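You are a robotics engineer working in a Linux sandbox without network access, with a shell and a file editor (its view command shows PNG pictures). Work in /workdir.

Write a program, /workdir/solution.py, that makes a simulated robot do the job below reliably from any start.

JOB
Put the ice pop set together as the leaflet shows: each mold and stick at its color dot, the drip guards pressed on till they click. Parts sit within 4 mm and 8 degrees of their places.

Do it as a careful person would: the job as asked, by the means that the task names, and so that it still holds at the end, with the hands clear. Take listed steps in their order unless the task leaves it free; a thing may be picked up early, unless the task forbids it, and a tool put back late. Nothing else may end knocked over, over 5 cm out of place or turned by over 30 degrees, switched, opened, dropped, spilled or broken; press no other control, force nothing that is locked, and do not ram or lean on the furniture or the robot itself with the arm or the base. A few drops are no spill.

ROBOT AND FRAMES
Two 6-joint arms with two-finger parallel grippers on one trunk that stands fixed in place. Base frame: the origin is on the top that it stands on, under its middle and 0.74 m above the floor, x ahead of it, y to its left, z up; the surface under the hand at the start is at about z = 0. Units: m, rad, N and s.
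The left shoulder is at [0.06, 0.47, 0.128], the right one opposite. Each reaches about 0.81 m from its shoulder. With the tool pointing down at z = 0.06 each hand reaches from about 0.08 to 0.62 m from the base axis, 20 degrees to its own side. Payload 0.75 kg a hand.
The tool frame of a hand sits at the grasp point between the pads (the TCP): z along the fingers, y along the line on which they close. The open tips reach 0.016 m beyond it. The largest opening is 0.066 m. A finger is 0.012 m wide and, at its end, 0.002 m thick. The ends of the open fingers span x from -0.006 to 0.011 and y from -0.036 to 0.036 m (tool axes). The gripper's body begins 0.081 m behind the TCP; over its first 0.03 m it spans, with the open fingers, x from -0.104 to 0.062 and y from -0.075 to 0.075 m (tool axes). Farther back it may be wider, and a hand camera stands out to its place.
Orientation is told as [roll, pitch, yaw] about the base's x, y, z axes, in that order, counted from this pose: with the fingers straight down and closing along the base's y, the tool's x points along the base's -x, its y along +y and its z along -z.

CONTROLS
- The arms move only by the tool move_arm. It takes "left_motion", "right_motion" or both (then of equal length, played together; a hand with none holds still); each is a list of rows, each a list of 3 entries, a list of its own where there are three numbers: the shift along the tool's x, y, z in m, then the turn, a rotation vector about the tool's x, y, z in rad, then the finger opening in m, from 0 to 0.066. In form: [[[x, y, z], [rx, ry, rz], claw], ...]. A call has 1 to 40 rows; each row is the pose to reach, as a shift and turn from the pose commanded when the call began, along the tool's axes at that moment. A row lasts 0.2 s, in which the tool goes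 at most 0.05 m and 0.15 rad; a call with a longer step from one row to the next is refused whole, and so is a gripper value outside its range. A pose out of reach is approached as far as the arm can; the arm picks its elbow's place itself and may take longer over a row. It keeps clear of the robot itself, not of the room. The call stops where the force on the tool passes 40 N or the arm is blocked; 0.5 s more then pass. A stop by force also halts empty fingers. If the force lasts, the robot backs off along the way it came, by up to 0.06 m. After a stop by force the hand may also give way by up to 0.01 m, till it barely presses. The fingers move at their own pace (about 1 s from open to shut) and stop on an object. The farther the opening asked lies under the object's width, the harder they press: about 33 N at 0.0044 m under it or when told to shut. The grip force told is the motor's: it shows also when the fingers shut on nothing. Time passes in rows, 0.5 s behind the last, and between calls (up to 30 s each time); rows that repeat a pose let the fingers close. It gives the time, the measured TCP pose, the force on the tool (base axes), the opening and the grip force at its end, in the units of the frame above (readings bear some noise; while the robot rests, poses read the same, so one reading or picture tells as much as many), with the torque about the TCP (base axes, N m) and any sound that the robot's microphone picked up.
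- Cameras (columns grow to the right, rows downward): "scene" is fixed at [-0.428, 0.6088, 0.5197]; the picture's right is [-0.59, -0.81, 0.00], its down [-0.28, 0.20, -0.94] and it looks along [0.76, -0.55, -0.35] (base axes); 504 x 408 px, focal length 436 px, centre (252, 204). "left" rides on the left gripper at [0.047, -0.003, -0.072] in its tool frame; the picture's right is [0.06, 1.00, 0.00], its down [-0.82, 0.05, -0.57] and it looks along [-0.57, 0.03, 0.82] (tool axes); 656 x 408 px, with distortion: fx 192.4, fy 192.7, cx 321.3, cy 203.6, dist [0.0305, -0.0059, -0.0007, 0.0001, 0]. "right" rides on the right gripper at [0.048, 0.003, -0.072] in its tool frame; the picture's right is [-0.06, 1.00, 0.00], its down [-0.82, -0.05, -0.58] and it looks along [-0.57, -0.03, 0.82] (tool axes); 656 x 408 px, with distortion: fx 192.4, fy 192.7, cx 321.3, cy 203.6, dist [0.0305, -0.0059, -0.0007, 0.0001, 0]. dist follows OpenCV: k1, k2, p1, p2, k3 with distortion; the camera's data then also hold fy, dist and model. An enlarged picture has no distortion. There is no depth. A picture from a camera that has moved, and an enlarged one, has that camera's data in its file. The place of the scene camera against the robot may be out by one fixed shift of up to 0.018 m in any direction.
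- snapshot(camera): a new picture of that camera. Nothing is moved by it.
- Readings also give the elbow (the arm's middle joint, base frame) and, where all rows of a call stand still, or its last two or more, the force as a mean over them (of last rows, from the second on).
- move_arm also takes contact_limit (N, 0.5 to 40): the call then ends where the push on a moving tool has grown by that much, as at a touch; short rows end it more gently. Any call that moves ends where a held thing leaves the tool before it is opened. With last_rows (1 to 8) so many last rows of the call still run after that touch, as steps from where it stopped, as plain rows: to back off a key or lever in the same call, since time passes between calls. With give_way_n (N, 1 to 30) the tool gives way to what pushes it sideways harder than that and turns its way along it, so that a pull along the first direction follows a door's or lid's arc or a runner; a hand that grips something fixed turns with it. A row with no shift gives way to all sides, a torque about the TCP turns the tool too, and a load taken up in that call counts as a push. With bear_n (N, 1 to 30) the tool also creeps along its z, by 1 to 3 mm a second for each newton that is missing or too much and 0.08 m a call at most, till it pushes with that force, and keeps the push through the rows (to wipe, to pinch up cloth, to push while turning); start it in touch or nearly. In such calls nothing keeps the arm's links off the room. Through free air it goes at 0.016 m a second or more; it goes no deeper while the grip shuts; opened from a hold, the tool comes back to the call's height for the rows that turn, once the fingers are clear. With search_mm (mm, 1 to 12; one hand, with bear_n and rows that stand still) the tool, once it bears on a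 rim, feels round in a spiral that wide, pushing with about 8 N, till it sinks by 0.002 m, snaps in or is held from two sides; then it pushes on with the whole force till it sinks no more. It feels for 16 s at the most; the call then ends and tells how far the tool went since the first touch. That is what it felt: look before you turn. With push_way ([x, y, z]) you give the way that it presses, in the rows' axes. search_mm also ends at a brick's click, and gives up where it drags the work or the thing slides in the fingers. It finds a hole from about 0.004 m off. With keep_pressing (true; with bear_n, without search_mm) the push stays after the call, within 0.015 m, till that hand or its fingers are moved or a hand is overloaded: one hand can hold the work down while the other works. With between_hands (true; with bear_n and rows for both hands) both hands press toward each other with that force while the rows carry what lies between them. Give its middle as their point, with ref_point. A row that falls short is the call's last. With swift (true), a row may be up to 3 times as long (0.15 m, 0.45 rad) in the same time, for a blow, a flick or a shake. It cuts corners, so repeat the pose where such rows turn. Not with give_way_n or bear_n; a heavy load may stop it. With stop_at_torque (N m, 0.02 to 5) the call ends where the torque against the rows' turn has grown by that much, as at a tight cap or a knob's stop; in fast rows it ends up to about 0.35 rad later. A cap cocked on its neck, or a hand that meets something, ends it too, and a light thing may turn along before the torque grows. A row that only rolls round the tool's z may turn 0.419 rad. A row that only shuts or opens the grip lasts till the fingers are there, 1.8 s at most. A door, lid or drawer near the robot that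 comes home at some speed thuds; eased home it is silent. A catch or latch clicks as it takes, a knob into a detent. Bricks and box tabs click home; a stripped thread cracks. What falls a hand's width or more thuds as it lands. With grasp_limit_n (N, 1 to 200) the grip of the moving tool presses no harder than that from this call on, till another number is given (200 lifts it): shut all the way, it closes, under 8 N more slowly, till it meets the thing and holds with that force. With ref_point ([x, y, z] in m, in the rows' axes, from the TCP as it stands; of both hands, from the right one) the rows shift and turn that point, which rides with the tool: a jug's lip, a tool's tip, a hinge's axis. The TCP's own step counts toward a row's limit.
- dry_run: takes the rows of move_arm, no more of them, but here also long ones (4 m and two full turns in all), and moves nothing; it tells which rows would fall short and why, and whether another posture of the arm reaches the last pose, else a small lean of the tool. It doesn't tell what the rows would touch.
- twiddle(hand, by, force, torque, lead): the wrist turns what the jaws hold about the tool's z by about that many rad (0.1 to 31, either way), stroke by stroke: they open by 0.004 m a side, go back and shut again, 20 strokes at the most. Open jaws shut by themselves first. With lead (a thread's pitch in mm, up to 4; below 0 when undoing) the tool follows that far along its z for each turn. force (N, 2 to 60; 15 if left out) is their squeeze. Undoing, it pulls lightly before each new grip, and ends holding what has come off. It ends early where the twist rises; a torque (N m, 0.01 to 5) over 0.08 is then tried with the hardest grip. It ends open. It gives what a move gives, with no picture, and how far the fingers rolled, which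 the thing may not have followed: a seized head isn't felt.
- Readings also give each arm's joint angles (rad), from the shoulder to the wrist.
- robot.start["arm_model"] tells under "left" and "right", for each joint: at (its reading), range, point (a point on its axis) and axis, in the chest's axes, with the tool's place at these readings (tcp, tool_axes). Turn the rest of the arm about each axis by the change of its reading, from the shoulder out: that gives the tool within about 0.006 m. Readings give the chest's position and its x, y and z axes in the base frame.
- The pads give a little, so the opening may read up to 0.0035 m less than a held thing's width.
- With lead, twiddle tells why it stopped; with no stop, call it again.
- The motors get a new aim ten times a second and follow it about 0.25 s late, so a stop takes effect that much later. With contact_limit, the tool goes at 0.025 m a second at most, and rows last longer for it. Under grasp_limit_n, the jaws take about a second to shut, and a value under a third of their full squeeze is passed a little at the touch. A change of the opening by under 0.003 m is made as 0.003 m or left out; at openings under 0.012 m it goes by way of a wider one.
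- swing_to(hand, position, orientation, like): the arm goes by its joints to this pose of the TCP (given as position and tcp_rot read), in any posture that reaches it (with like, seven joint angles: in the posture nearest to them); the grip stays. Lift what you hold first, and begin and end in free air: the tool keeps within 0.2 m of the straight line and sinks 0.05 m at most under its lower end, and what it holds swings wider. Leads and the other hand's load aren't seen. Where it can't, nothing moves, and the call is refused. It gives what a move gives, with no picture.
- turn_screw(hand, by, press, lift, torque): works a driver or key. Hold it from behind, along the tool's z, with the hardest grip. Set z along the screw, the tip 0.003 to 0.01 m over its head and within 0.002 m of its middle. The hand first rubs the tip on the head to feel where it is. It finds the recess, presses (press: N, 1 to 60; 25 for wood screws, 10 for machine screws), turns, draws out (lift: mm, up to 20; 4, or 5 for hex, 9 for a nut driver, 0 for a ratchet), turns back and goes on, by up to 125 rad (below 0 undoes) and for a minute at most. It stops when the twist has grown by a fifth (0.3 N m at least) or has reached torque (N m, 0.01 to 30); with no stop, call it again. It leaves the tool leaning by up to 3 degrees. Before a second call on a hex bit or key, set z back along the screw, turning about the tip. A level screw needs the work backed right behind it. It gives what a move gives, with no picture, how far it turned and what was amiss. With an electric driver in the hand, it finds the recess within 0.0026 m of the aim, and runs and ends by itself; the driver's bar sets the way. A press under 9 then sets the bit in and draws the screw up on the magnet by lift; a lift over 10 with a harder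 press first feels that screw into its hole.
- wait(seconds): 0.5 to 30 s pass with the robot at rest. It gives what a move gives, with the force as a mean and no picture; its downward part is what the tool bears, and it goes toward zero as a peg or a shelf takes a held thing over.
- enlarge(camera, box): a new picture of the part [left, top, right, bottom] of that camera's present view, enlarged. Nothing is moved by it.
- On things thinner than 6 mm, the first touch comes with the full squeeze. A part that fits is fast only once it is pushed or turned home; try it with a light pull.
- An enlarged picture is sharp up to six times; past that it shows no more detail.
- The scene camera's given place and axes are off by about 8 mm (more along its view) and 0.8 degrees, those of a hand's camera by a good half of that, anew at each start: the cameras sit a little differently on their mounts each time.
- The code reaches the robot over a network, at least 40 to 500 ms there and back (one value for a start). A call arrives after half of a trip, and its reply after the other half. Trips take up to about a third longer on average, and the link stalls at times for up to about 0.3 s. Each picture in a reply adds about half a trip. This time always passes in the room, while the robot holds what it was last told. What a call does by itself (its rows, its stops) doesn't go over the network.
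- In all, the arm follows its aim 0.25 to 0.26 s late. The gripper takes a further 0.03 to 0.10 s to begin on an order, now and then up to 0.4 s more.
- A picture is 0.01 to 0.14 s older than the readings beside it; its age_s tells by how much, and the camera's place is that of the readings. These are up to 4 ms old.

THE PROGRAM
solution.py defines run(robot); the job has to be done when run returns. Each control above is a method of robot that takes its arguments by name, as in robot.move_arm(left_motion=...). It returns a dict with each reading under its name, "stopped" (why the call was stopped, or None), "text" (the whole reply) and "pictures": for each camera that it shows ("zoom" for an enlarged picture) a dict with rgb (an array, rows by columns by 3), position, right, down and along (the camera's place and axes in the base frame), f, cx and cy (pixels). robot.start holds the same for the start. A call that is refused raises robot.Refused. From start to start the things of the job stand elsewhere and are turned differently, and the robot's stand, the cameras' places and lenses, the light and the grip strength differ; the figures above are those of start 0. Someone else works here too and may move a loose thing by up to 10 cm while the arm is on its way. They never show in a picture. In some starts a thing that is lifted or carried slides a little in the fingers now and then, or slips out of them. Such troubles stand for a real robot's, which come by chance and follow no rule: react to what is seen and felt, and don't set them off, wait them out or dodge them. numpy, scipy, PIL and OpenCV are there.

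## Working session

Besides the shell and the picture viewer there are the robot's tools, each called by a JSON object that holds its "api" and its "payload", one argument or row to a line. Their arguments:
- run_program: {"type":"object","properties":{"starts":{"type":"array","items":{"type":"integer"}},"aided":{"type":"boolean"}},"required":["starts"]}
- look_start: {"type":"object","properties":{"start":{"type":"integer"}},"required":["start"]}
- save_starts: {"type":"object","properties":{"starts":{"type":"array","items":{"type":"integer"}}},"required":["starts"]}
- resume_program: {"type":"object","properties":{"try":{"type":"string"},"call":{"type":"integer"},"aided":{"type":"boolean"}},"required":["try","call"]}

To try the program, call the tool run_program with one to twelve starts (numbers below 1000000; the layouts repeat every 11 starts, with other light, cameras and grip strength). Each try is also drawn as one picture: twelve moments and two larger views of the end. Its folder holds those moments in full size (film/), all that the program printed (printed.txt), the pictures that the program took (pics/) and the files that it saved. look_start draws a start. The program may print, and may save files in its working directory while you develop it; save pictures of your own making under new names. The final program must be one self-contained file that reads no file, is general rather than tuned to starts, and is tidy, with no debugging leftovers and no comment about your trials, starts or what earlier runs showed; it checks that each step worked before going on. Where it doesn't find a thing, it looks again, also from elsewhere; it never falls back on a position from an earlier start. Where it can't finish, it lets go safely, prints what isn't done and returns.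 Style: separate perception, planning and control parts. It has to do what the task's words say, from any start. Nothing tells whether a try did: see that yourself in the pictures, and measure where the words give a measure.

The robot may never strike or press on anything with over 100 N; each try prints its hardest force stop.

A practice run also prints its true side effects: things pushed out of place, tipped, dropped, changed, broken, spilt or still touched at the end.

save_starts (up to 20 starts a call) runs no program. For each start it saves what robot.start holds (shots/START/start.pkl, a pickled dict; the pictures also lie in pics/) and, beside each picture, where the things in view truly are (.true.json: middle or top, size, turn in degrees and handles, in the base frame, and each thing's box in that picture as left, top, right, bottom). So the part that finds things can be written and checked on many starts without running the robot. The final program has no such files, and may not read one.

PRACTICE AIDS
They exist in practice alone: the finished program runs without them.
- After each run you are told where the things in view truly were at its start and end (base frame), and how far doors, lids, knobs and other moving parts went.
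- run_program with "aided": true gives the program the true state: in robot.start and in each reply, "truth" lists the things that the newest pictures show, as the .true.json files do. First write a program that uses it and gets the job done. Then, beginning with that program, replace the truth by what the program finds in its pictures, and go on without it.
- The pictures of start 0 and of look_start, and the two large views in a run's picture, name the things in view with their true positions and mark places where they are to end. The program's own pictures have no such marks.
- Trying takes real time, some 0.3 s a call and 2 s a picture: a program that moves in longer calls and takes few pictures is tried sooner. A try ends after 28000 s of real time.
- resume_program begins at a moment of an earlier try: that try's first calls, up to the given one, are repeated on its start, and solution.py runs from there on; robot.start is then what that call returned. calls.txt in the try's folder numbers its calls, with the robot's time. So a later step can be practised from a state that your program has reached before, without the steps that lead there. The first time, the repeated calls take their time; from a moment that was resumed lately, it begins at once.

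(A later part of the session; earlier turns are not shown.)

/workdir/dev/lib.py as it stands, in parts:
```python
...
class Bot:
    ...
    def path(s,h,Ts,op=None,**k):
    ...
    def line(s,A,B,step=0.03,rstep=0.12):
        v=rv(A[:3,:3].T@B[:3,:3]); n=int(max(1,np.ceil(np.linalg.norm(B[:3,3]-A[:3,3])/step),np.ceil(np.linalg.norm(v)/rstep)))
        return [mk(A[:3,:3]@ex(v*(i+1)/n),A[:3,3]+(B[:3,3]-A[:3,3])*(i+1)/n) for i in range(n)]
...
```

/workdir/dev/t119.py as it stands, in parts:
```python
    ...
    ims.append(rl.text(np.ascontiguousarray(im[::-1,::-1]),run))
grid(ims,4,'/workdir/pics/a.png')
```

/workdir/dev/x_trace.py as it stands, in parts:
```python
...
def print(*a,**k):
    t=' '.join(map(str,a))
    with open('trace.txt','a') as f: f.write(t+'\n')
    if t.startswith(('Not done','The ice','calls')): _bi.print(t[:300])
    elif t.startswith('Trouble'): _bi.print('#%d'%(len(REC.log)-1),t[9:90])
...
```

{"api": "run_program", "payload": {
  "starts": [58,59,60,61,62,63,64,65,66,67,68,69]
}}

```text
start 58: the program ran to its end; ended at 1101 s after 464 calls; force stops 0; side effects: none; picture: runs/035_start58/film.png
truly, at the start (base frame, m): ice pop stand middle [0.226, -0.001, 0.009], turned -164.0 degrees; ice pop mold middle [0.352, 0.292, 0.053], turned -90.0 degrees; ice pop stick middle [0.357, -0.245, 0.064], turned -82.0 degrees; ice pop mold middle [0.203, 0.2, 0.053], turned 169.0 degrees; ice pop stick middle [0.374, -0.371, 0.064], turned -82.0 degrees; ice pop mold middle [0.401, 0.183, 0.053], turned 142.0 degrees; ice pop stick middle [0.348, -0.184, 0.064], turned -82.0 degrees; ice pop mold middle [0.285, 0.332, 0.053], turned 71.0 degrees; ice pop stick middle [0.366, -0.309, 0.064], turned -82.0 degrees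; drip guard middle [0.244, -0.2, 0.017], turned -82.0 degrees; drip guard middle [0.253, -0.261, 0.017], turned -82.0 degrees; drip guard middle [0.261, -0.322, 0.017], turned -82.0 degrees; drip guard middle [0.211, -0.407, 0.012], turned -166.0 degrees; mold board middle [0.3, 0.25, 0.012], turned -90.0 degrees; stick board middle [0.307, -0.285, 0.022], turned -82.0 degrees; leaflet middle [0.566, -0.409, 0.133], turned -94.0 degrees
truly, at the end (base frame, m): ice pop stand middle [0.226, -0.002, 0.009], turned -164.0 degrees; ice pop mold middle [0.318, 0.015, 0.049], turned 16.0 degrees; ice pop stick middle [0.318, 0.015, 0.085], turned 16.0 degrees; ice pop mold middle [0.258, -0.001, 0.049], turned -164.0 degrees; ice pop stick middle [0.259, -0.001, 0.085], turned 15.0 degrees; ice pop mold middle [0.199, -0.018, 0.049], turned 16.0 degrees; ice pop stick middle [0.199, -0.019, 0.085], turned -164.0 degrees; ice pop mold middle [0.139, -0.035, 0.049], turned 15.0 degrees; ice pop stick middle [0.139, -0.035, 0.085], turned 15.0 degrees; drip guard middle [0.258, -0.001, 0.096], turned 16.0 degrees; drip guard middle [0.318, 0.015, 0.096], turned 16.0 degrees; drip guard middle [0.199, -0.018, 0.096], turned -164.0 degrees; drip guard middle [0.139, -0.035, 0.096], turned 15.0 degrees; stick board middle [0.306, -0.286, 0.022], turned -82.0 degrees; mold board middle [0.3, 0.25, 0.012], turned -90.0 degrees; leaflet middle [0.566, -0.409, 0.133], turned -94.0 degrees
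The ice pop set is put together.

start 59: the program ran to its end; ended at 1110 s after 482 calls; force stops 0; side effects: none; picture: runs/035_start59/film.png
truly, at the start (base frame, m): ice pop stand middle [0.269, -0.061, 0.009], turned 106.0 degrees; ice pop mold middle [0.272, 0.276, 0.053], turned -153.0 degrees; ice pop stick middle [0.35, -0.318, 0.064], turned -90.0 degrees; ice pop mold middle [0.238, 0.081, 0.026], turned 106.0 degrees; ice pop stick middle [0.35, -0.444, 0.064], turned -90.0 degrees; ice pop mold middle [0.344, 0.153, 0.053], turned -82.0 degrees; ice pop stick middle [0.35, -0.256, 0.064], turned -90.0 degrees; ice pop mold middle [0.192, 0.205, 0.053], turned -90.0 degrees; ice pop stick middle [0.35, -0.382, 0.064], turned -90.0 degrees; drip guard middle [0.245, -0.257, 0.017], turned -90.0 degrees; drip guard middle [0.245, -0.319, 0.017], turned -90.0 degrees; drip guard middle [0.234, -0.375, 0.017], turned 102.0 degrees; drip guard middle [0.245, -0.443, 0.017], turned -90.0 degrees; mold board middle [0.279, 0.221, 0.012], turned -76.0 degrees; stick board middle [0.295, -0.35, 0.022], turned -90.0 degrees; leaflet middle [0.57, -0.455, 0.133], turned -87.0 degrees
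truly, at the end (base frame, m): ice pop stand middle [0.269, -0.06, 0.009], turned 106.0 degrees; ice pop mold middle [0.286, -0.151, 0.049], turned -74.0 degrees; ice pop stick middle [0.286, -0.151, 0.085], turned -75.0 degrees; ice pop mold middle [0.27, -0.091, 0.049], turned -74.0 degrees; ice pop stick middle [0.27, -0.091, 0.085], turned 107.0 degrees; ice pop mold middle [0.253, -0.033, 0.049], turned 106.0 degrees; ice pop stick middle [0.252, -0.033, 0.085], turned 106.0 degrees; ice pop mold middle [0.235, 0.028, 0.049], turned 106.0 degrees; ice pop stick middle [0.235, 0.027, 0.085], turned -74.0 degrees; drip guard middle [0.27, -0.091, 0.096], turned 106.0 degrees; drip guard middle [0.235, 0.028, 0.096], turned -74.0 degrees; drip guard middle [0.253, -0.033, 0.096], turned 105.0 degrees; drip guard middle [0.286, -0.151, 0.096], turned 105.0 degrees; stick board middle [0.295, -0.35, 0.022], turned -90.0 degrees; mold board middle [0.279, 0.221, 0.012], turned -76.0 degrees; leaflet middle [0.57, -0.455, 0.133], turned -87.0 degrees
Trouble: the blue mold is not in line.
Trouble: the right arm stopped: stopped in row 12 (right hand): the held thing left the tool; the commanded pose is now the measured one.
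Trouble: the drip guard slipped out.
Trouble: the part does not go in.
The ice pop set is put together.

start 60: the program ran to its end; ended at 1181 s after 476 calls; force stops 0; side effects: none; picture: runs/035_start60/film.png
truly, at the start (base frame, m): ice pop stand middle [0.215, -0.132, 0.009], turned 178.0 degrees; ice pop mold middle [0.38, 0.284, 0.053], turned 110.0 degrees; ice pop stick middle [0.36, -0.311, 0.064], turned -90.0 degrees; ice pop mold middle [0.197, 0.13, 0.053], turned 179.0 degrees; ice pop stick middle [0.361, -0.438, 0.064], turned -90.0 degrees; ice pop mold middle [0.321, 0.042, 0.012], turned -86.0 degrees; ice pop stick middle [0.36, -0.249, 0.064], turned -90.0 degrees; ice pop mold middle [0.234, 0.208, 0.053], turned -104.0 degrees; ice pop stick middle [0.361, -0.376, 0.064], turned -90.0 degrees; drip guard middle [0.255, -0.251, 0.017], turned -90.0 degrees; drip guard middle [0.255, -0.313, 0.017], turned -90.0 degrees; drip guard middle [0.256, -0.375, 0.017], turned -90.0 degrees; drip guard middle [0.195, -0.466, 0.013], turned -3.0 degrees; stick board middle [0.305, -0.344, 0.022], turned -90.0 degrees; leaflet middle [0.549, -0.417, 0.133], turned -95.0 degrees; mold board middle [0.3, 0.2, 0.012], turned -90.0 degrees
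truly, at the end (base frame, m): ice pop stand middle [0.216, -0.132, 0.009], turned 178.0 degrees; ice pop mold middle [0.308, -0.143, 0.049], turned -2.0 degrees; ice pop stick middle [0.308, -0.143, 0.085], turned -2.0 degrees; ice pop mold middle [0.247, -0.14, 0.049], turned 178.0 degrees; ice pop stick middle [0.246, -0.14, 0.085], turned -2.0 degrees; ice pop mold middle [0.184, -0.138, 0.049], turned 178.0 degrees; ice pop stick middle [0.184, -0.138, 0.085], turned 178.0 degrees; ice pop mold middle [0.123, -0.136, 0.049], turned 178.0 degrees; ice pop stick middle [0.122, -0.136, 0.085], turned -3.0 degrees; drip guard middle [0.308, -0.143, 0.096], turned -2.0 degrees; drip guard middle [0.184, -0.138, 0.096], turned 178.0 degrees; drip guard middle [0.247, -0.14, 0.096], turned 179.0 degrees; drip guard middle [0.123, -0.136, 0.096], turned 178.0 degrees; stick board middle [0.305, -0.344, 0.022], turned -90.0 degrees; leaflet middle [0.549, -0.417, 0.133], turned -95.0 degrees; mold board middle [0.3, 0.2, 0.012], turned -90.0 degrees
Trouble: the green mold is not where it was.
The ice pop set is put together.

start 61: the program ran to its end; ended at 1648 s after 710 calls; force stops 0; side effects: none; picture: runs/035_start61/film.png
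truly, at the start (base frame, m): ice pop stand middle [0.098, -0.107, 0.009], turned -119.0 degrees; ice pop mold middle [-0.118, 0.321, 0.012], turned -56.0 degrees; ice pop stick middle [0.358, -0.19, 0.064], turned -49.0 degrees; ice pop mold middle [0.05, 0.048, 0.023], turned 46.0 degrees; ice pop stick middle [0.44, -0.286, 0.064], turned -49.0 degrees; ice pop mold middle [0.126, 0.137, 0.012], turned -24.0 degrees; ice pop stick middle [0.318, -0.143, 0.064], turned -49.0 degrees; ice pop mold middle [-0.137, 0.127, 0.053], turned -44.0 degrees; ice pop stick middle [0.4, -0.239, 0.064], turned -49.0 degrees; drip guard middle [0.206, -0.225, 0.017], turned -169.0 degrees; drip guard middle [0.279, -0.259, 0.017], turned -49.0 degrees; drip guard middle [0.319, -0.306, 0.017], turned -49.0 degrees; drip guard middle [0.36, -0.353, 0.017], turned -49.0 degrees; stick board middle [0.337, -0.25, 0.022], turned -49.0 degrees; leaflet middle [0.549, -0.099, 0.133], turned -48.0 degrees
truly, at the end (base frame, m): ice pop stand middle [0.095, -0.099, 0.009], turned -119.0 degrees; ice pop mold middle [0.147, -0.021, 0.049], turned 61.0 degrees; ice pop stick middle [0.147, -0.021, 0.085], turned -118.0 degrees; ice pop mold middle [0.117, -0.076, 0.049], turned -119.0 degrees; ice pop stick middle [0.117, -0.076, 0.085], turned 61.0 degrees; ice pop mold middle [0.086, -0.13, 0.049], turned -119.0 degrees; ice pop stick middle [0.087, -0.13, 0.085], turned -119.0 degrees; ice pop mold middle [0.056, -0.184, 0.049], turned 61.0 degrees; ice pop stick middle [0.057, -0.184, 0.085], turned 61.0 degrees; drip guard middle [0.117, -0.076, 0.096], turned 61.0 degrees; drip guard middle [0.056, -0.184, 0.096], turned 60.0 degrees; drip guard middle [0.086, -0.13,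 0.096], turned -119.0 degrees; drip guard middle [0.147, -0.021, 0.096], turned 61.0 degrees; stick board middle [0.337, -0.25, 0.022], turned -49.0 degrees
Trouble: the right arm has no free way.
Trouble: the stand is not where it was.
Trouble: the stand is not where it was.
Trouble: the stand is not where it was.
Trouble: the part does not go in.
Trouble: the part does not go in.
Trouble: the part does not go in.
Trouble: the part does not go in.
The ice pop set is put together.

start 62: the program ran to its end; ended at 1021 s after 460 calls; force stops 0; side effects: none; picture: runs/035_start62/film.png
truly, at the start (base frame, m): ice pop stand middle [0.214, -0.045, 0.009], turned 88.0 degrees; ice pop mold middle [0.268, 0.36, 0.012], turned -58.0 degrees; ice pop stick middle [0.362, -0.308, 0.064], turned -94.0 degrees; ice pop mold middle [0.246, 0.204, 0.053], turned 65.0 degrees; ice pop stick middle [0.354, -0.434, 0.064], turned -94.0 degrees; ice pop mold middle [0.356, 0.124, 0.053], turned 98.0 degrees; ice pop stick middle [0.366, -0.246, 0.064], turned -94.0 degrees; ice pop mold middle [0.207, 0.27, 0.053], turned -45.0 degrees; ice pop stick middle [0.358, -0.372, 0.064], turned -94.0 degrees; drip guard middle [0.261, -0.24, 0.017], turned -94.0 degrees; drip guard middle [0.223, -0.31, 0.017], turned -89.0 degrees; drip guard middle [0.193, -0.378, 0.014], turned -35.0 degrees; drip guard middle [0.283, -0.448, 0.017], turned -86.0 degrees; mold board middle [0.3, 0.2, 0.012], turned -90.0 degrees; stick board middle [0.305, -0.336, 0.022], turned -94.0 degrees; leaflet middle [0.573, -0.399, 0.133], turned -90.0 degrees
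truly, at the end (base frame, m): ice pop stand middle [0.214, -0.045, 0.009], turned 88.0 degrees; ice pop mold middle [0.203, -0.137, 0.049], turned 88.0 degrees; ice pop stick middle [0.204, -0.137, 0.085], turned -90.0 degrees; ice pop mold middle [0.205, -0.076, 0.049], turned 89.0 degrees; ice pop stick middle [0.205, -0.076, 0.085], turned 89.0 degrees; ice pop mold middle [0.207, -0.013, 0.049], turned -92.0 degrees; ice pop stick middle [0.207, -0.013, 0.085], turned 88.0 degrees; ice pop mold middle [0.209, 0.049, 0.049], turned -92.0 degrees; ice pop stick middle [0.208, 0.049, 0.085], turned -92.0 degrees; drip guard middle [0.209, 0.049, 0.096], turned -91.0 degrees; drip guard middle [0.203, -0.137, 0.096], turned 89.0 degrees; drip guard middle [0.207, -0.013, 0.096], turned -92.0 degrees; drip guard middle [0.205, -0.076, 0.096], turned 89.0 degrees; stick board middle [0.305, -0.337, 0.022], turned -94.0 degrees; leaflet middle [0.573, -0.399, 0.133], turned -90.0 degrees; mold board middle [0.3, 0.2, 0.012], turned -90.0 degrees
The ice pop set is put together.

start 63: the program ran to its end; ended at 1007 s after 457 calls; force stops 0; side effects: none; picture: runs/035_start63/film.png
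truly, at the start (base frame, m): ice pop stand middle [0.225, -0.063, 0.009], turned -2.0 degrees; ice pop mold middle [0.401, 0.336, 0.012], turned 71.0 degrees; ice pop stick middle [0.348, -0.313, 0.064], turned -86.0 degrees; ice pop mold middle [0.204, 0.142, 0.053], turned 62.0 degrees; ice pop stick middle [0.358, -0.439, 0.064], turned -86.0 degrees; ice pop mold middle [0.346, 0.037, 0.023], turned -14.0 degrees; ice pop stick middle [0.344, -0.251, 0.064], turned -86.0 degrees; ice pop mold middle [0.268, 0.29, 0.053], turned -97.0 degrees; ice pop stick middle [0.353, -0.377, 0.064], turned -86.0 degrees; drip guard middle [0.288, -0.217, 0.012], turned 95.0 degrees; drip guard middle [0.244, -0.322, 0.017], turned -86.0 degrees; drip guard middle [0.248, -0.383, 0.017], turned -86.0 degrees; drip guard middle [0.222, -0.45, 0.017], turned 74.0 degrees; stick board middle [0.296, -0.349, 0.022], turned -86.0 degrees; leaflet middle [0.546, -0.445, 0.133], turned -92.0 degrees; mold board middle [0.315, 0.203, 0.012], turned -97.0 degrees
truly, at the end (base frame, m): ice pop stand middle [0.225, -0.062, 0.009], turned -2.0 degrees; ice pop mold middle [0.133, -0.051, 0.049], turned 178.0 degrees; ice pop stick middle [0.133, -0.051, 0.085], turned 177.0 degrees; ice pop mold middle [0.194, -0.053, 0.049], turned -2.0 degrees; ice pop stick middle [0.194, -0.053, 0.085], turned -2.0 degrees; ice pop mold middle [0.257, -0.056, 0.049], turned 178.0 degrees; ice pop stick middle [0.257, -0.056, 0.085], turned 178.0 degrees; ice pop mold middle [0.318, -0.058, 0.049], turned 178.0 degrees; ice pop stick middle [0.318, -0.058, 0.085], turned -3.0 degrees; drip guard middle [0.257, -0.056, 0.096], turned 178.0 degrees; drip guard middle [0.194, -0.053, 0.096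], turned 178.0 degrees; drip guard middle [0.133, -0.051, 0.096], turned 177.0 degrees; drip guard middle [0.318, -0.058, 0.096], turned -3.0 degrees; stick board middle [0.295, -0.349, 0.022], turned -86.0 degrees; leaflet middle [0.546, -0.445, 0.133], turned -92.0 degrees; mold board middle [0.315, 0.203, 0.012], turned -97.0 degrees
Trouble: the drip guard is not where it was.
The ice pop set is put together.

start 64: the program ran to its end; ended at 1018 s after 438 calls; force stops 0; side effects: none; picture: runs/035_start64/film.png
truly, at the start (base frame, m): ice pop stand middle [0.216, -0.114, 0.009], turned 162.0 degrees; ice pop mold middle [0.477, 0.217, 0.023], turned -84.0 degrees; ice pop stick middle [0.355, -0.32, 0.064], turned -94.0 degrees; ice pop mold middle [0.25, 0.117, 0.053], turned -89.0 degrees; ice pop stick middle [0.347, -0.446, 0.064], turned -94.0 degrees; ice pop mold middle [0.358, 0.046, 0.012], turned 86.0 degrees; ice pop stick middle [0.359, -0.258, 0.064], turned -94.0 degrees; ice pop mold middle [0.301, 0.362, 0.023], turned -3.0 degrees; ice pop stick middle [0.351, -0.384, 0.064], turned -94.0 degrees; drip guard middle [0.194, -0.25, 0.014], turned 91.0 degrees; drip guard middle [0.25, -0.314, 0.017], turned -94.0 degrees; drip guard middle [0.223, -0.38, 0.017], turned -86.0 degrees; drip guard middle [0.24, -0.463, 0.017], turned -11.0 degrees; leaflet middle [0.546, -0.428, 0.133], turned -92.0 degrees; stick board middle [0.298, -0.348, 0.022], turned -94.0 degrees; mold board middle [0.3, 0.2, 0.012], turned -90.0 degrees
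truly, at the end (base frame, m): ice pop stand middle [0.216, -0.114, 0.009], turned 162.0 degrees; ice pop mold middle [0.302, -0.149, 0.049], turned 162.0 degrees; ice pop stick middle [0.301, -0.15, 0.085], turned -19.0 degrees; ice pop mold middle [0.243, -0.131, 0.049], turned -18.0 degrees; ice pop stick middle [0.244, -0.131, 0.085], turned -18.0 degrees; ice pop mold middle [0.184, -0.112, 0.049], turned -17.0 degrees; ice pop stick middle [0.184, -0.112, 0.085], turned -17.0 degrees; ice pop mold middle [0.125, -0.094, 0.049], turned 162.0 degrees; ice pop stick middle [0.125, -0.094, 0.085], turned -16.0 degrees; drip guard middle [0.184, -0.112, 0.096], turned -17.0 degrees; drip guard middle [0.125, -0.094, 0.096], turned 162.0 degrees; drip guard middle [0.243, -0.131, 0.096], turned -18.0 degrees; drip guard middle [0.302, -0.149, 0.096], turned 162.0 degrees; stick board middle [0.298, -0.348, 0.022], turned -94.0 degrees; leaflet middle [0.546, -0.428, 0.133], turned -92.0 degrees; mold board middle [0.3, 0.2, 0.012], turned -90.0 degrees
The ice pop set is put together.

start 65: the program ran to its end; ended at 1170 s after 455 calls; force stops 0; side effects: none; picture: runs/035_start65/film.png
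truly, at the start (base frame, m): ice pop stand middle [0.215, -0.088, 0.009], turned -143.0 degrees; ice pop mold middle [0.314, 0.271, 0.053], turned -85.0 degrees; ice pop stick middle [0.349, -0.328, 0.064], turned -90.0 degrees; ice pop mold middle [0.127, 0.19, 0.012], turned -10.0 degrees; ice pop stick middle [0.349, -0.455, 0.064], turned -90.0 degrees; ice pop mold middle [0.325, 0.042, 0.023], turned -138.0 degrees; ice pop stick middle [0.349, -0.266, 0.064], turned -90.0 degrees; ice pop mold middle [0.183, 0.345, 0.012], turned 101.0 degrees; ice pop stick middle [0.349, -0.393, 0.064], turned -90.0 degrees; drip guard middle [0.206, -0.253, 0.017], turned -90.0 degrees; drip guard middle [0.244, -0.329, 0.017], turned -90.0 degrees; drip guard middle [0.244, -0.391, 0.017], turned -90.0 degrees; drip guard middle [0.2, -0.463, 0.017], turned 109.0 degrees; leaflet middle [0.541, -0.405, 0.133], turned -83.0 degrees; stick board middle [0.294, -0.36, 0.022], turned -90.0 degrees; mold board middle [0.3, 0.2, 0.012], turned -90.0 degrees
truly, at the end (base frame, m): ice pop stand middle [0.217, -0.086, 0.009], turned -143.0 degrees; ice pop mold middle [0.296, -0.037, 0.049], turned 37.0 degrees; ice pop stick middle [0.296, -0.036, 0.085], turned 36.0 degrees; ice pop mold middle [0.246, -0.074, 0.049], turned 37.0 degrees; ice pop stick middle [0.247, -0.074, 0.085], turned 38.0 degrees; ice pop mold middle [0.196, -0.111, 0.049], turned 37.0 degrees; ice pop stick middle [0.196, -0.111, 0.085], turned 37.0 degrees; ice pop mold middle [0.147, -0.148, 0.049], turned -143.0 degrees; ice pop stick middle [0.147, -0.148, 0.085], turned 37.0 degrees; drip guard middle [0.246, -0.074, 0.096], turned -142.0 degrees; drip guard middle [0.296, -0.037, 0.096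], turned 36.0 degrees; drip guard middle [0.196, -0.111, 0.096], turned 37.0 degrees; drip guard middle [0.147, -0.148, 0.096], turned -144.0 degrees; stick board middle [0.294, -0.361, 0.022], turned -90.0 degrees; leaflet middle [0.541, -0.405, 0.133], turned -83.0 degrees; mold board middle [0.3, 0.2, 0.012], turned -90.0 degrees
Trouble: the blue mold is not where it was.
The ice pop set is put together.

start 66: the program ran to its end; ended at 1219 s after 521 calls; force stops 0; side effects: none; picture: runs/035_start66/film.png
truly, at the start (base frame, m): ice pop stand middle [0.239, -0.045, 0.009], turned 107.0 degrees; ice pop mold middle [0.472, 0.3, 0.012], turned -170.0 degrees; ice pop stick middle [0.35, -0.318, 0.064], turned -90.0 degrees; ice pop mold middle [0.216, 0.189, 0.053], turned 94.0 degrees; ice pop stick middle [0.35, -0.444, 0.064], turned -90.0 degrees; ice pop mold middle [0.352, 0.158, 0.053], turned -90.0 degrees; ice pop stick middle [0.35, -0.256, 0.064], turned -90.0 degrees; ice pop mold middle [0.275, 0.279, 0.053], turned -139.0 degrees; ice pop stick middle [0.35, -0.382, 0.064], turned -90.0 degrees; drip guard middle [0.262, -0.239, 0.017], turned -179.0 degrees; drip guard middle [0.245, -0.319, 0.017], turned -90.0 degrees; drip guard middle [0.285, -0.392, 0.017], turned -124.0 degrees; drip guard middle [0.201, -0.481, 0.013], turned -109.0 degrees; mold board middle [0.3, 0.2, 0.012], turned -90.0 degrees; leaflet middle [0.554, -0.396, 0.133], turned -89.0 degrees; stick board middle [0.295, -0.35, 0.022], turned -90.0 degrees
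truly, at the end (base frame, m): ice pop stand middle [0.24, -0.047, 0.009], turned 107.0 degrees; ice pop mold middle [0.259, -0.138, 0.049], turned 107.0 degrees; ice pop stick middle [0.259, -0.138, 0.085], turned -75.0 degrees; ice pop mold middle [0.241, -0.079, 0.049], turned 107.0 degrees; ice pop stick middle [0.242, -0.079, 0.085], turned -73.0 degrees; ice pop mold middle [0.223, -0.02, 0.049], turned -73.0 degrees; ice pop stick middle [0.223, -0.02, 0.085], turned -74.0 degrees; ice pop mold middle [0.206, 0.04, 0.049], turned 107.0 degrees; ice pop stick middle [0.205, 0.039, 0.085], turned -73.0 degrees; drip guard middle [0.241, -0.079, 0.096], turned 107.0 degrees; drip guard middle [0.206, 0.04, 0.096], turned -73.0 degrees; drip guard middle [0.223, -0.02, 0.096], turned 107.0 degrees; drip guard middle [0.259, -0.138, 0.096], turned -74.0 degrees; stick board middle [0.294, -0.352, 0.022], turned -91.0 degrees; leaflet middle [0.554, -0.396, 0.133], turned -89.0 degrees; mold board middle [0.3, 0.2, 0.012], turned -90.0 degrees
The ice pop set is put together.

start 67: the program ran to its end; ended at 1376 s after 574 calls; force stops 0; side effects: none; picture: runs/035_start67/film.png
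truly, at the start (base frame, m): ice pop stand middle [0.22, -0.049, 0.009], turned 155.0 degrees; ice pop mold middle [0.367, 0.343, 0.012], turned -92.0 degrees; ice pop stick middle [0.356, -0.315, 0.064], turned -91.0 degrees; ice pop mold middle [0.128, 0.093, 0.012], turned -162.0 degrees; ice pop stick middle [0.354, -0.442, 0.064], turned -91.0 degrees; ice pop mold middle [0.304, 0.122, 0.053], turned 87.0 degrees; ice pop stick middle [0.357, -0.253, 0.064], turned -91.0 degrees; ice pop mold middle [0.123, 0.218, 0.012], turned 12.0 degrees; ice pop stick middle [0.355, -0.38, 0.064], turned -91.0 degrees; drip guard middle [0.252, -0.253, 0.017], turned -91.0 degrees; drip guard middle [0.251, -0.315, 0.017], turned -91.0 degrees; drip guard middle [0.25, -0.377, 0.017], turned -91.0 degrees; drip guard middle [0.215, -0.46, 0.017], turned -64.0 degrees; stick board middle [0.3, -0.347, 0.022], turned -91.0 degrees; leaflet middle [0.578, -0.444, 0.133], turned -89.0 degrees; mold board middle [0.295, 0.197, 0.012], turned -88.0 degrees
truly, at the end (base frame, m): ice pop stand middle [0.222, -0.049, 0.009], turned 155.0 degrees; ice pop mold middle [0.303, -0.096, 0.049], turned 155.0 degrees; ice pop stick middle [0.303, -0.095, 0.085], turned -26.0 degrees; ice pop mold middle [0.247, -0.069, 0.049], turned 155.0 degrees; ice pop stick middle [0.247, -0.069, 0.085], turned -25.0 degrees; ice pop mold middle [0.191, -0.043, 0.049], turned 155.0 degrees; ice pop stick middle [0.19, -0.043, 0.085], turned 155.0 degrees; ice pop mold middle [0.134, -0.016, 0.049], turned 155.0 degrees; ice pop stick middle [0.134, -0.017, 0.085], turned -25.0 degrees; drip guard middle [0.191, -0.043, 0.096], turned 155.0 degrees; drip guard middle [0.247, -0.069, 0.096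], turned 155.0 degrees; drip guard middle [0.303, -0.096, 0.096], turned 154.0 degrees; drip guard middle [0.134, -0.016, 0.096], turned -25.0 degrees; stick board middle [0.3, -0.347, 0.022], turned -91.0 degrees; leaflet middle [0.579, -0.48, 0.133], turned -91.0 degrees; mold board middle [0.295, 0.197, 0.012], turned -88.0 degrees
Trouble: the part does not go in.
The ice pop set is put together.

start 68: the program ran to its end; ended at 1065 s after 460 calls; force stops 0; side effects: none; picture: runs/035_start68/film.png
truly, at the start (base frame, m): ice pop stand middle [0.212, -0.047, 0.009], turned 18.0 degrees; ice pop mold middle [0.402, 0.286, 0.053], turned -115.0 degrees; ice pop stick middle [0.367, -0.316, 0.064], turned -92.0 degrees; ice pop mold middle [0.257, 0.151, 0.053], turned -86.0 degrees; ice pop stick middle [0.362, -0.442, 0.064], turned -92.0 degrees; ice pop mold middle [0.361, 0.069, 0.012], turned -91.0 degrees; ice pop stick middle [0.37, -0.254, 0.064], turned -92.0 degrees; ice pop mold middle [0.301, 0.271, 0.053], turned -178.0 degrees; ice pop stick middle [0.365, -0.38, 0.064], turned -92.0 degrees; drip guard middle [0.305, -0.218, 0.015], turned -174.0 degrees; drip guard middle [0.262, -0.313, 0.017], turned -92.0 degrees; drip guard middle [0.217, -0.388, 0.017], turned 167.0 degrees; drip guard middle [0.23, -0.47, 0.015], turned -121.0 degrees; mold board middle [0.305, 0.197, 0.012], turned -86.0 degrees; stick board middle [0.311, -0.346, 0.022], turned -92.0 degrees; leaflet middle [0.576, -0.462, 0.133], turned -87.0 degrees
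truly, at the end (base frame, m): ice pop stand middle [0.213, -0.048, 0.009], turned 18.0 degrees; ice pop mold middle [0.122, -0.069, 0.049], turned -162.0 degrees; ice pop stick middle [0.122, -0.069, 0.085], turned 18.0 degrees; ice pop mold middle [0.181, -0.049, 0.049], turned 18.0 degrees; ice pop stick middle [0.181, -0.049, 0.085], turned 19.0 degrees; ice pop mold middle [0.24, -0.03, 0.049], turned -162.0 degrees; ice pop stick middle [0.24, -0.03, 0.085], turned 19.0 degrees; ice pop mold middle [0.298, -0.01, 0.049], turned 18.0 degrees; ice pop stick middle [0.298, -0.01, 0.085], turned 19.0 degrees; drip guard middle [0.298, -0.01, 0.096], turned -162.0 degrees; drip guard middle [0.24, -0.03, 0.096], turned -162.0 degrees; drip guard middle [0.122, -0.069, 0.096], turned 19.0 degrees; drip guard middle [0.181, -0.049, 0.096], turned -161.0 degrees; stick board middle [0.311, -0.347, 0.022], turned -93.0 degrees; leaflet middle [0.576, -0.462, 0.133], turned -87.0 degrees; mold board middle [0.305, 0.197, 0.012], turned -86.0 degrees
The ice pop set is put together.

start 69: the program ran to its end; ended at 1056 s after 446 calls; force stops 0; side effects: none; picture: runs/035_start69/film.png
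truly, at the start (base frame, m): ice pop stand middle [0.226, -0.001, 0.009], turned -164.0 degrees; ice pop mold middle [0.352, 0.292, 0.053], turned -90.0 degrees; ice pop stick middle [0.357, -0.245, 0.064], turned -82.0 degrees; ice pop mold middle [0.203, 0.2, 0.053], turned 169.0 degrees; ice pop stick middle [0.374, -0.37, 0.064], turned -82.0 degrees; ice pop mold middle [0.401, 0.183, 0.053], turned 142.0 degrees; ice pop stick middle [0.348, -0.184, 0.064], turned -82.0 degrees; ice pop mold middle [0.285, 0.332, 0.053], turned 71.0 degrees; ice pop stick middle [0.366, -0.309, 0.064], turned -82.0 degrees; drip guard middle [0.244, -0.2, 0.017], turned -82.0 degrees; drip guard middle [0.253, -0.261, 0.017], turned -82.0 degrees; drip guard middle [0.262, -0.322, 0.017], turned -82.0 degrees; drip guard middle [0.211, -0.407, 0.012], turned -166.0 degrees; mold board middle [0.3, 0.25, 0.012], turned -90.0 degrees; stick board middle [0.307, -0.285, 0.022], turned -82.0 degrees; leaflet middle [0.566, -0.409, 0.133], turned -94.0 degrees
truly, at the end (base frame, m): ice pop stand middle [0.226, -0.002, 0.009], turned -164.0 degrees; ice pop mold middle [0.318, 0.016, 0.049], turned 16.0 degrees; ice pop stick middle [0.317, 0.015, 0.085], turned 16.0 degrees; ice pop mold middle [0.258, -0.001, 0.049], turned 16.0 degrees; ice pop stick middle [0.259, -0.001, 0.085], turned 16.0 degrees; ice pop mold middle [0.199, -0.018, 0.049], turned 16.0 degrees; ice pop stick middle [0.199, -0.018, 0.085], turned -164.0 degrees; ice pop mold middle [0.139, -0.035, 0.049], turned 16.0 degrees; ice pop stick middle [0.14, -0.035, 0.085], turned 15.0 degrees; drip guard middle [0.258, -0.001, 0.096], turned -164.0 degrees; drip guard middle [0.318, 0.016, 0.096],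 turned 16.0 degrees; drip guard middle [0.139, -0.035, 0.096], turned -164.0 degrees; drip guard middle [0.199, -0.018, 0.096], turned 16.0 degrees; stick board middle [0.307, -0.285, 0.022], turned -82.0 degrees; mold board middle [0.3, 0.25, 0.012], turned -90.0 degrees; leaflet middle [0.566, -0.409, 0.133], turned -94.0 degrees
Trouble: the part does not go in.
The ice pop set is put together.
```

```bash
cd /workdir; cat dev/endcheck.py; ls runs/035_start67 runs/035_start67/film; ls runs/035_start67/pics | wc -l; cd dev && python endcheck.py 035; cd ..; for s in 58 59 60 61 62 63 64 65 66 67 68 69; do echo -n "$s clicks: "; grep -c -i click runs/035_start$s/calls.txt; done; head -5 runs/035_start67/calls.txt | cut -c1-300
```

```text
"""endcheck.py RUN : newest truth of each part relative to its place on the stand (aided runs)"""
import pickle,glob,sys,numpy as np
from sol import SLOT_X,SLOT_Y
for d in sorted(glob.glob('/workdir/runs/%s_start*'%sys.argv[1])):
    L=pickle.load(open(d+'/log.pkl','rb'))
    T=max((r['truth'] for n,k,r in L[-25:] if isinstance(r,dict) and r.get('truth')),key=lambda T:sum(t['centre'][2]>.08 and 'stick' in t['name'] for t in T)*100+len(T))
    st=[t for t in T if t['name']=='ice pop stand'][0]; a=np.radians(st['yaw']); Rm=np.array([[np.cos(a),np.sin(a)],[-np.sin(a),np.cos(a)]]); out=d[14:].ljust(12)
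    for nm,z in(('mold',.049),('guard',.096),('stick',.085)):
        e=[];g=[]
        for t in T:
            if t['name'].endswith(nm):
                p=Rm@(np.array(t['centre'][:2])-st['centre'][:2]); e.append(1e3*min(np.linalg.norm([p[0]-x,p[1]-SLOT_Y,t['centre'][2]-z]) for x in SLOT_X)); g.append(max(abs((t['yaw']-st['yaw']+90)%180-90),t['tilt']))
        out+=' | %s %s ang %d'%(nm,' '.join('%.1f'%x for x in e),max(g,default=0))
    print(out)
runs/035_start67:
calls.txt
film
film.png
pics
printed.txt
solution.py

runs/035_start67/film:
00_0s.png
01_44s.png
02_70s.png
03_135s.png
04_203s.png
05_326s.png
06_410s.png
07_571s.png
08_803s.png
09_1057s.png
10_1176s.png
11_1376s.png
334
58 clicks: 0
59 clicks: 0
60 clicks: 0
61 clicks: 0
62 clicks: 0
63 clicks: 0
64 clicks: 0
65 clicks: 0
66 clicks: 0
67 clicks: 0
68 clicks: 0
69 clicks: 0
1 0.1 s enlarge
2 0.3 s enlarge
3 1.7 s swing_to
4 4.0 s move_arm
5 4.8 s swing_toTraceback (most recent call last):
  File "/workdir/dev/endcheck.py", line 5, in <module>
    L=pickle.load(open(d+'/log.pkl','rb'))
                  ~~~~^^^^^^^^^^^^^^^^^^^
FileNotFoundError: [Errno 2] No such file or directory: '/workdir/runs/035_start58/log.pkl'
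```

View /workdir/runs/035_start67/film.png

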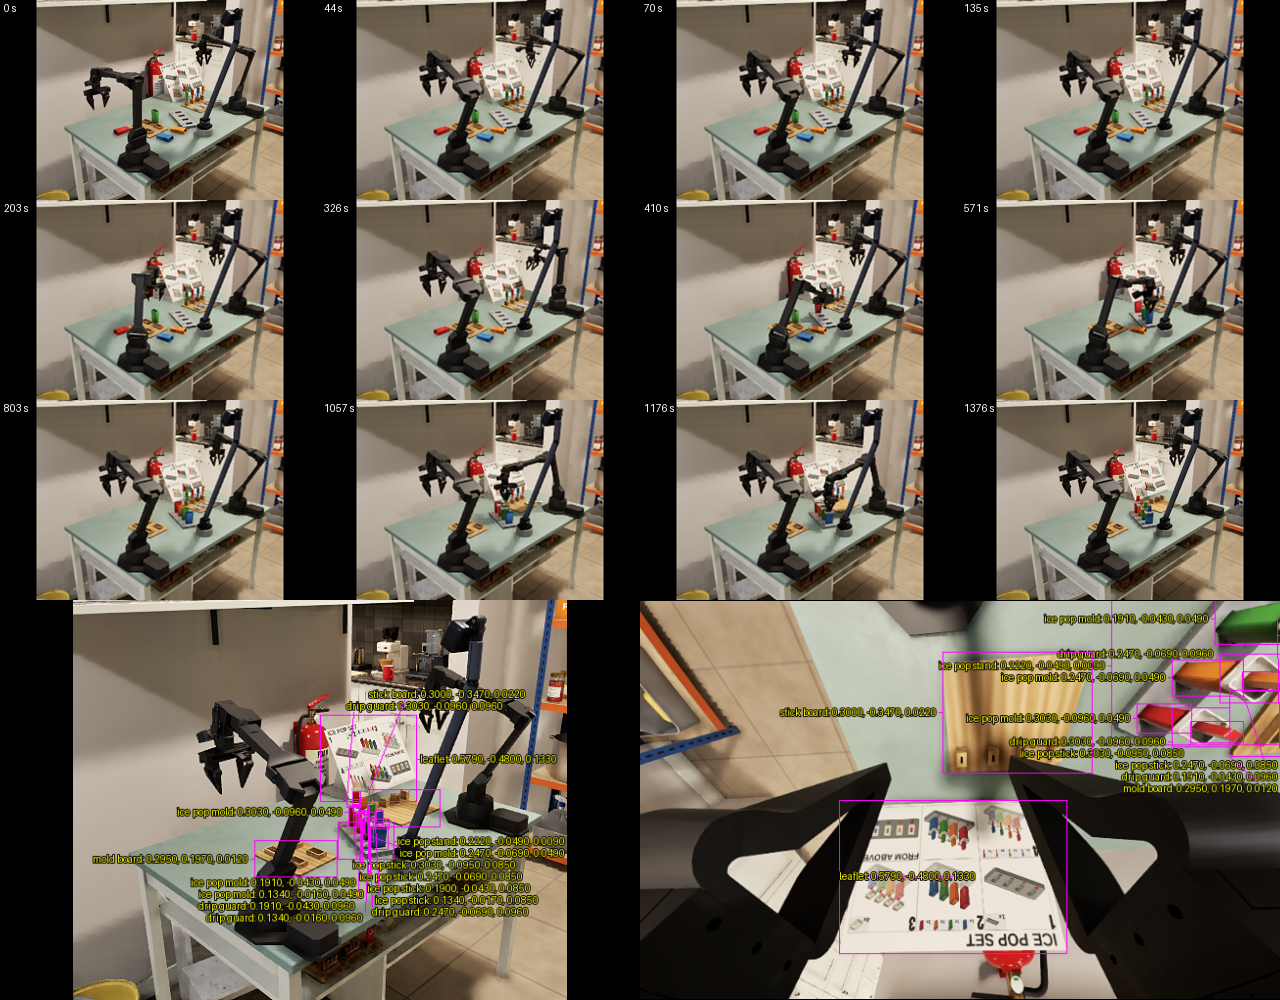

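```bash
cd /workdir && cat > dev/end035.py <<'EOF'
import numpy as np, sys
sys.path.insert(0,'/workdir')
import solution as S
E={
58:((.226,-.002,-164),[(.318,.015,16),(.258,-.001,-164),(.199,-.018,16),(.139,-.035,15)],[(.318,.015,16),(.259,-.001,15),(.199,-.019,-164),(.139,-.035,15)],[(.258,-.001,16),(.318,.015,16),(.199,-.018,-164),(.139,-.035,15)]),
59:((.269,-.06,106),[(.286,-.151,-74),(.27,-.091,-74),(.253,-.033,106),(.235,.028,106)],[(.286,-.151,-75),(.27,-.091,107),(.252,-.033,106),(.235,.027,-74)],[(.27,-.091,106),(.235,.028,-74),(.253,-.033,105),(.286,-.151,105)]),
60:((.216,-.132,178),[(.308,-.143,-2),(.247,-.14,178),(.184,-.138,178),(.123,-.136,178)],[(.308,-.143,-2),(.246,-.14,-2),(.184,-.138,178),(.122,-.136,-3)],[(.308,-.143,-2),(.184,-.138,178),(.247,-.14,179),(.123,-.136,178)]),
61:((.095,-.099,-119),[(.147,-.021,61),(.117,-.076,-119),(.086,-.13,-119),(.056,-.184,61)],[(.147,-.021,-118),(.117,-.076,61),(.087,-.13,-119),(.057,-.184,61)],[(.117,-.076,61),(.056,-.184,60),(.086,-.13,-119),(.147,-.021,61)]),
62:((.214,-.045,88),[(.203,-.137,88),(.205,-.076,89),(.207,-.013,-92),(.209,.049,-92)],[(.204,-.137,-90),(.205,-.076,89),(.207,-.013,88),(.208,.049,-92)],[(.209,.049,-91),(.203,-.137,89),(.207,-.013,-92),(.205,-.076,89)]),
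63:((.225,-.062,-2),[(.133,-.051,178),(.194,-.053,-2),(.257,-.056,178),(.318,-.058,178)],[(.133,-.051,177),(.194,-.053,-2),(.257,-.056,178),(.318,-.058,-3)],[(.257,-.056,178),(.194,-.053,178),(.133,-.051,177),(.318,-.058,-3)]),
64:((.216,-.114,162),[(.302,-.149,162),(.243,-.131,-18),(.184,-.112,-17),(.125,-.094,162)],[(.301,-.15,-19),(.244,-.131,-18),(.184,-.112,-17),(.125,-.094,-16)],[(.184,-.112,-17),(.125,-.094,162),(.243,-.131,-18),(.302,-.149,162)]),
65:((.217,-.086,-143),[(.296,-.037,37),(.246,-.074,37),(.196,-.111,37),(.147,-.148,-143)],[(.296,-.036,36),(.247,-.074,38),(.196,-.111,37),(.147,-.148,37)],[(.246,-.074,-142),(.296,-.037,36),(.196,-.111,37),(.147,-.148,-144)]),
66:((.24,-.047,107),[(.259,-.138,107),(.241,-.079,107),(.223,-.02,-73),(.206,.04,107)],[(.259,-.138,-75),(.242,-.079,-73),(.223,-.02,-74),(.205,.039,-73)],[(.241,-.079,107),(.206,.04,-73),(.223,-.02,107),(.259,-.138,-74)]),
67:((.222,-.049,155),[(.303,-.096,155),(.247,-.069,155),(.191,-.043,155),(.134,-.016,155)],[(.303,-.095,-26),(.247,-.069,-25),(.19,-.043,155),(.134,-.017,-25)],[(.191,-.043,155),(.247,-.069,155),(.303,-.096,154),(.134,-.016,-25)]),
68:((.213,-.048,18),[(.122,-.069,-162),(.181,-.049,18),(.24,-.03,-162),(.298,-.01,18)],[(.122,-.069,18),(.181,-.049,19),(.24,-.03,19),(.298,-.01,19)],[(.298,-.01,-162),(.24,-.03,-162),(.122,-.069,19),(.181,-.049,-161)]),
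69:((.226,-.002,-164),[(.318,.016,16),(.258,-.001,16),(.199,-.018,16),(.139,-.035,16)],[(.317,.015,16),(.259,-.001,16),(.199,-.018,-164),(.14,-.035,15)],[(.258,-.001,-164),(.318,.016,16),(.139,-.035,-164),(.199,-.018,16)]),
}
for s,(st,M,K,G) in E.items():
    a=np.radians(st[2]); R=np.array([[np.cos(a),np.sin(a)],[-np.sin(a),np.cos(a)]])
    out=str(s)
    for nm,P in (('mold',M),('stick',K),('guard',G)):
        e=[];sl=[];g=[]
        for x,y,t in P:
            p=R@(np.array([x,y])-st[:2]); d=[np.hypot(p[0]-X,p[1]-S.SLOT_Y) for X in S.SLOT_X]
            e.append(1e3*min(d)); sl.append(int(np.argmin(d))); g.append(abs((t-st[2]+90)%180-90))
        out+=' | %s slots %s max %.1f mm %d deg'%(nm,sl,max(e),max(g))
    print(out)
EOF
python dev/end035.py; ls runs/035_start67/pics | grep scene | grep png | tr '\n' ' '; python - <<'EOF'
import cv2,glob,numpy as np
fs=sorted(glob.glob('/workdir/runs/035_start67/film/*.png'))
ims=[cv2.imread(f) for f in fs]; print(ims[0].shape)
T=[]
for f,i in zip(fs,ims):
    c=cv2.resize(i[90:240,220:400],None,fx=2,fy=2,interpolation=cv2.INTER_CUBIC); cv2.putText(c,f.split('/')[-1],(3,14),0,.5,(0,255,255),1)
    cv2.line(c,(100,0),(100,300),(255,0,255),1)
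    T.append(c)
cv2.imwrite('/workdir/pics/a.png',np.vstack([np.hstack(T[i:i+4]) for i in (0,4,8)]))
EOF
```

```text
58 | mold slots [0, 1, 2, 3] max 1.0 mm 1 deg | stick slots [0, 1, 2, 3] max 1.0 mm 1 deg | guard slots [1, 0, 2, 3] max 1.0 mm 1 deg
59 | mold slots [0, 1, 2, 3] max 1.1 mm 0 deg | stick slots [0, 1, 2, 3] max 1.1 mm 1 deg | guard slots [1, 3, 2, 0] max 1.1 mm 1 deg
60 | mold slots [0, 1, 2, 3] max 1.2 mm 0 deg | stick slots [0, 1, 2, 3] max 1.3 mm 1 deg | guard slots [0, 2, 1, 3] max 1.2 mm 1 deg
61 | mold slots [0, 1, 2, 3] max 1.0 mm 0 deg | stick slots [0, 1, 2, 3] max 0.5 mm 1 deg | guard slots [1, 3, 2, 0] max 1.0 mm 1 deg
62 | mold slots [0, 1, 2, 3] max 0.8 mm 1 deg | stick slots [0, 1, 2, 3] max 1.5 mm 2 deg | guard slots [3, 0, 2, 1] max 0.8 mm 1 deg
63 | mold slots [0, 1, 2, 3] max 1.2 mm 0 deg | stick slots [0, 1, 2, 3] max 1.2 mm 1 deg | guard slots [2, 1, 0, 3] max 1.2 mm 1 deg
64 | mold slots [0, 1, 2, 3] max 1.3 mm 1 deg | stick slots [0, 1, 2, 3] max 1.1 mm 2 deg | guard slots [2, 3, 1, 0] max 1.3 mm 1 deg
65 | mold slots [0, 1, 2, 3] max 1.1 mm 0 deg | stick slots [0, 1, 2, 3] max 1.1 mm 1 deg | guard slots [1, 0, 2, 3] max 1.1 mm 1 deg
66 | mold slots [0, 1, 2, 3] max 0.9 mm 0 deg | stick slots [0, 1, 2, 3] max 0.6 mm 2 deg | guard slots [1, 3, 2, 0] max 0.9 mm 1 deg
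67 | mold slots [0, 1, 2, 3] max 1.0 mm 0 deg | stick slots [0, 1, 2, 3] max 0.6 mm 1 deg | guard slots [2, 1, 0, 3] max 1.0 mm 1 deg
68 | mold slots [0, 1, 2, 3] max 1.9 mm 0 deg | stick slots [0, 1, 2, 3] max 1.9 mm 1 deg | guard slots [3, 2, 0, 1] max 1.9 mm 1 deg
69 | mold slots [0, 1, 2, 3] max 0.6 mm 0 deg | stick slots [0, 1, 2, 3] max 1.2 mm 1 deg | guard slots [1, 0, 3, 2] max 0.6 mm 0 deg
000_scene.png (400, 640, 3)
```

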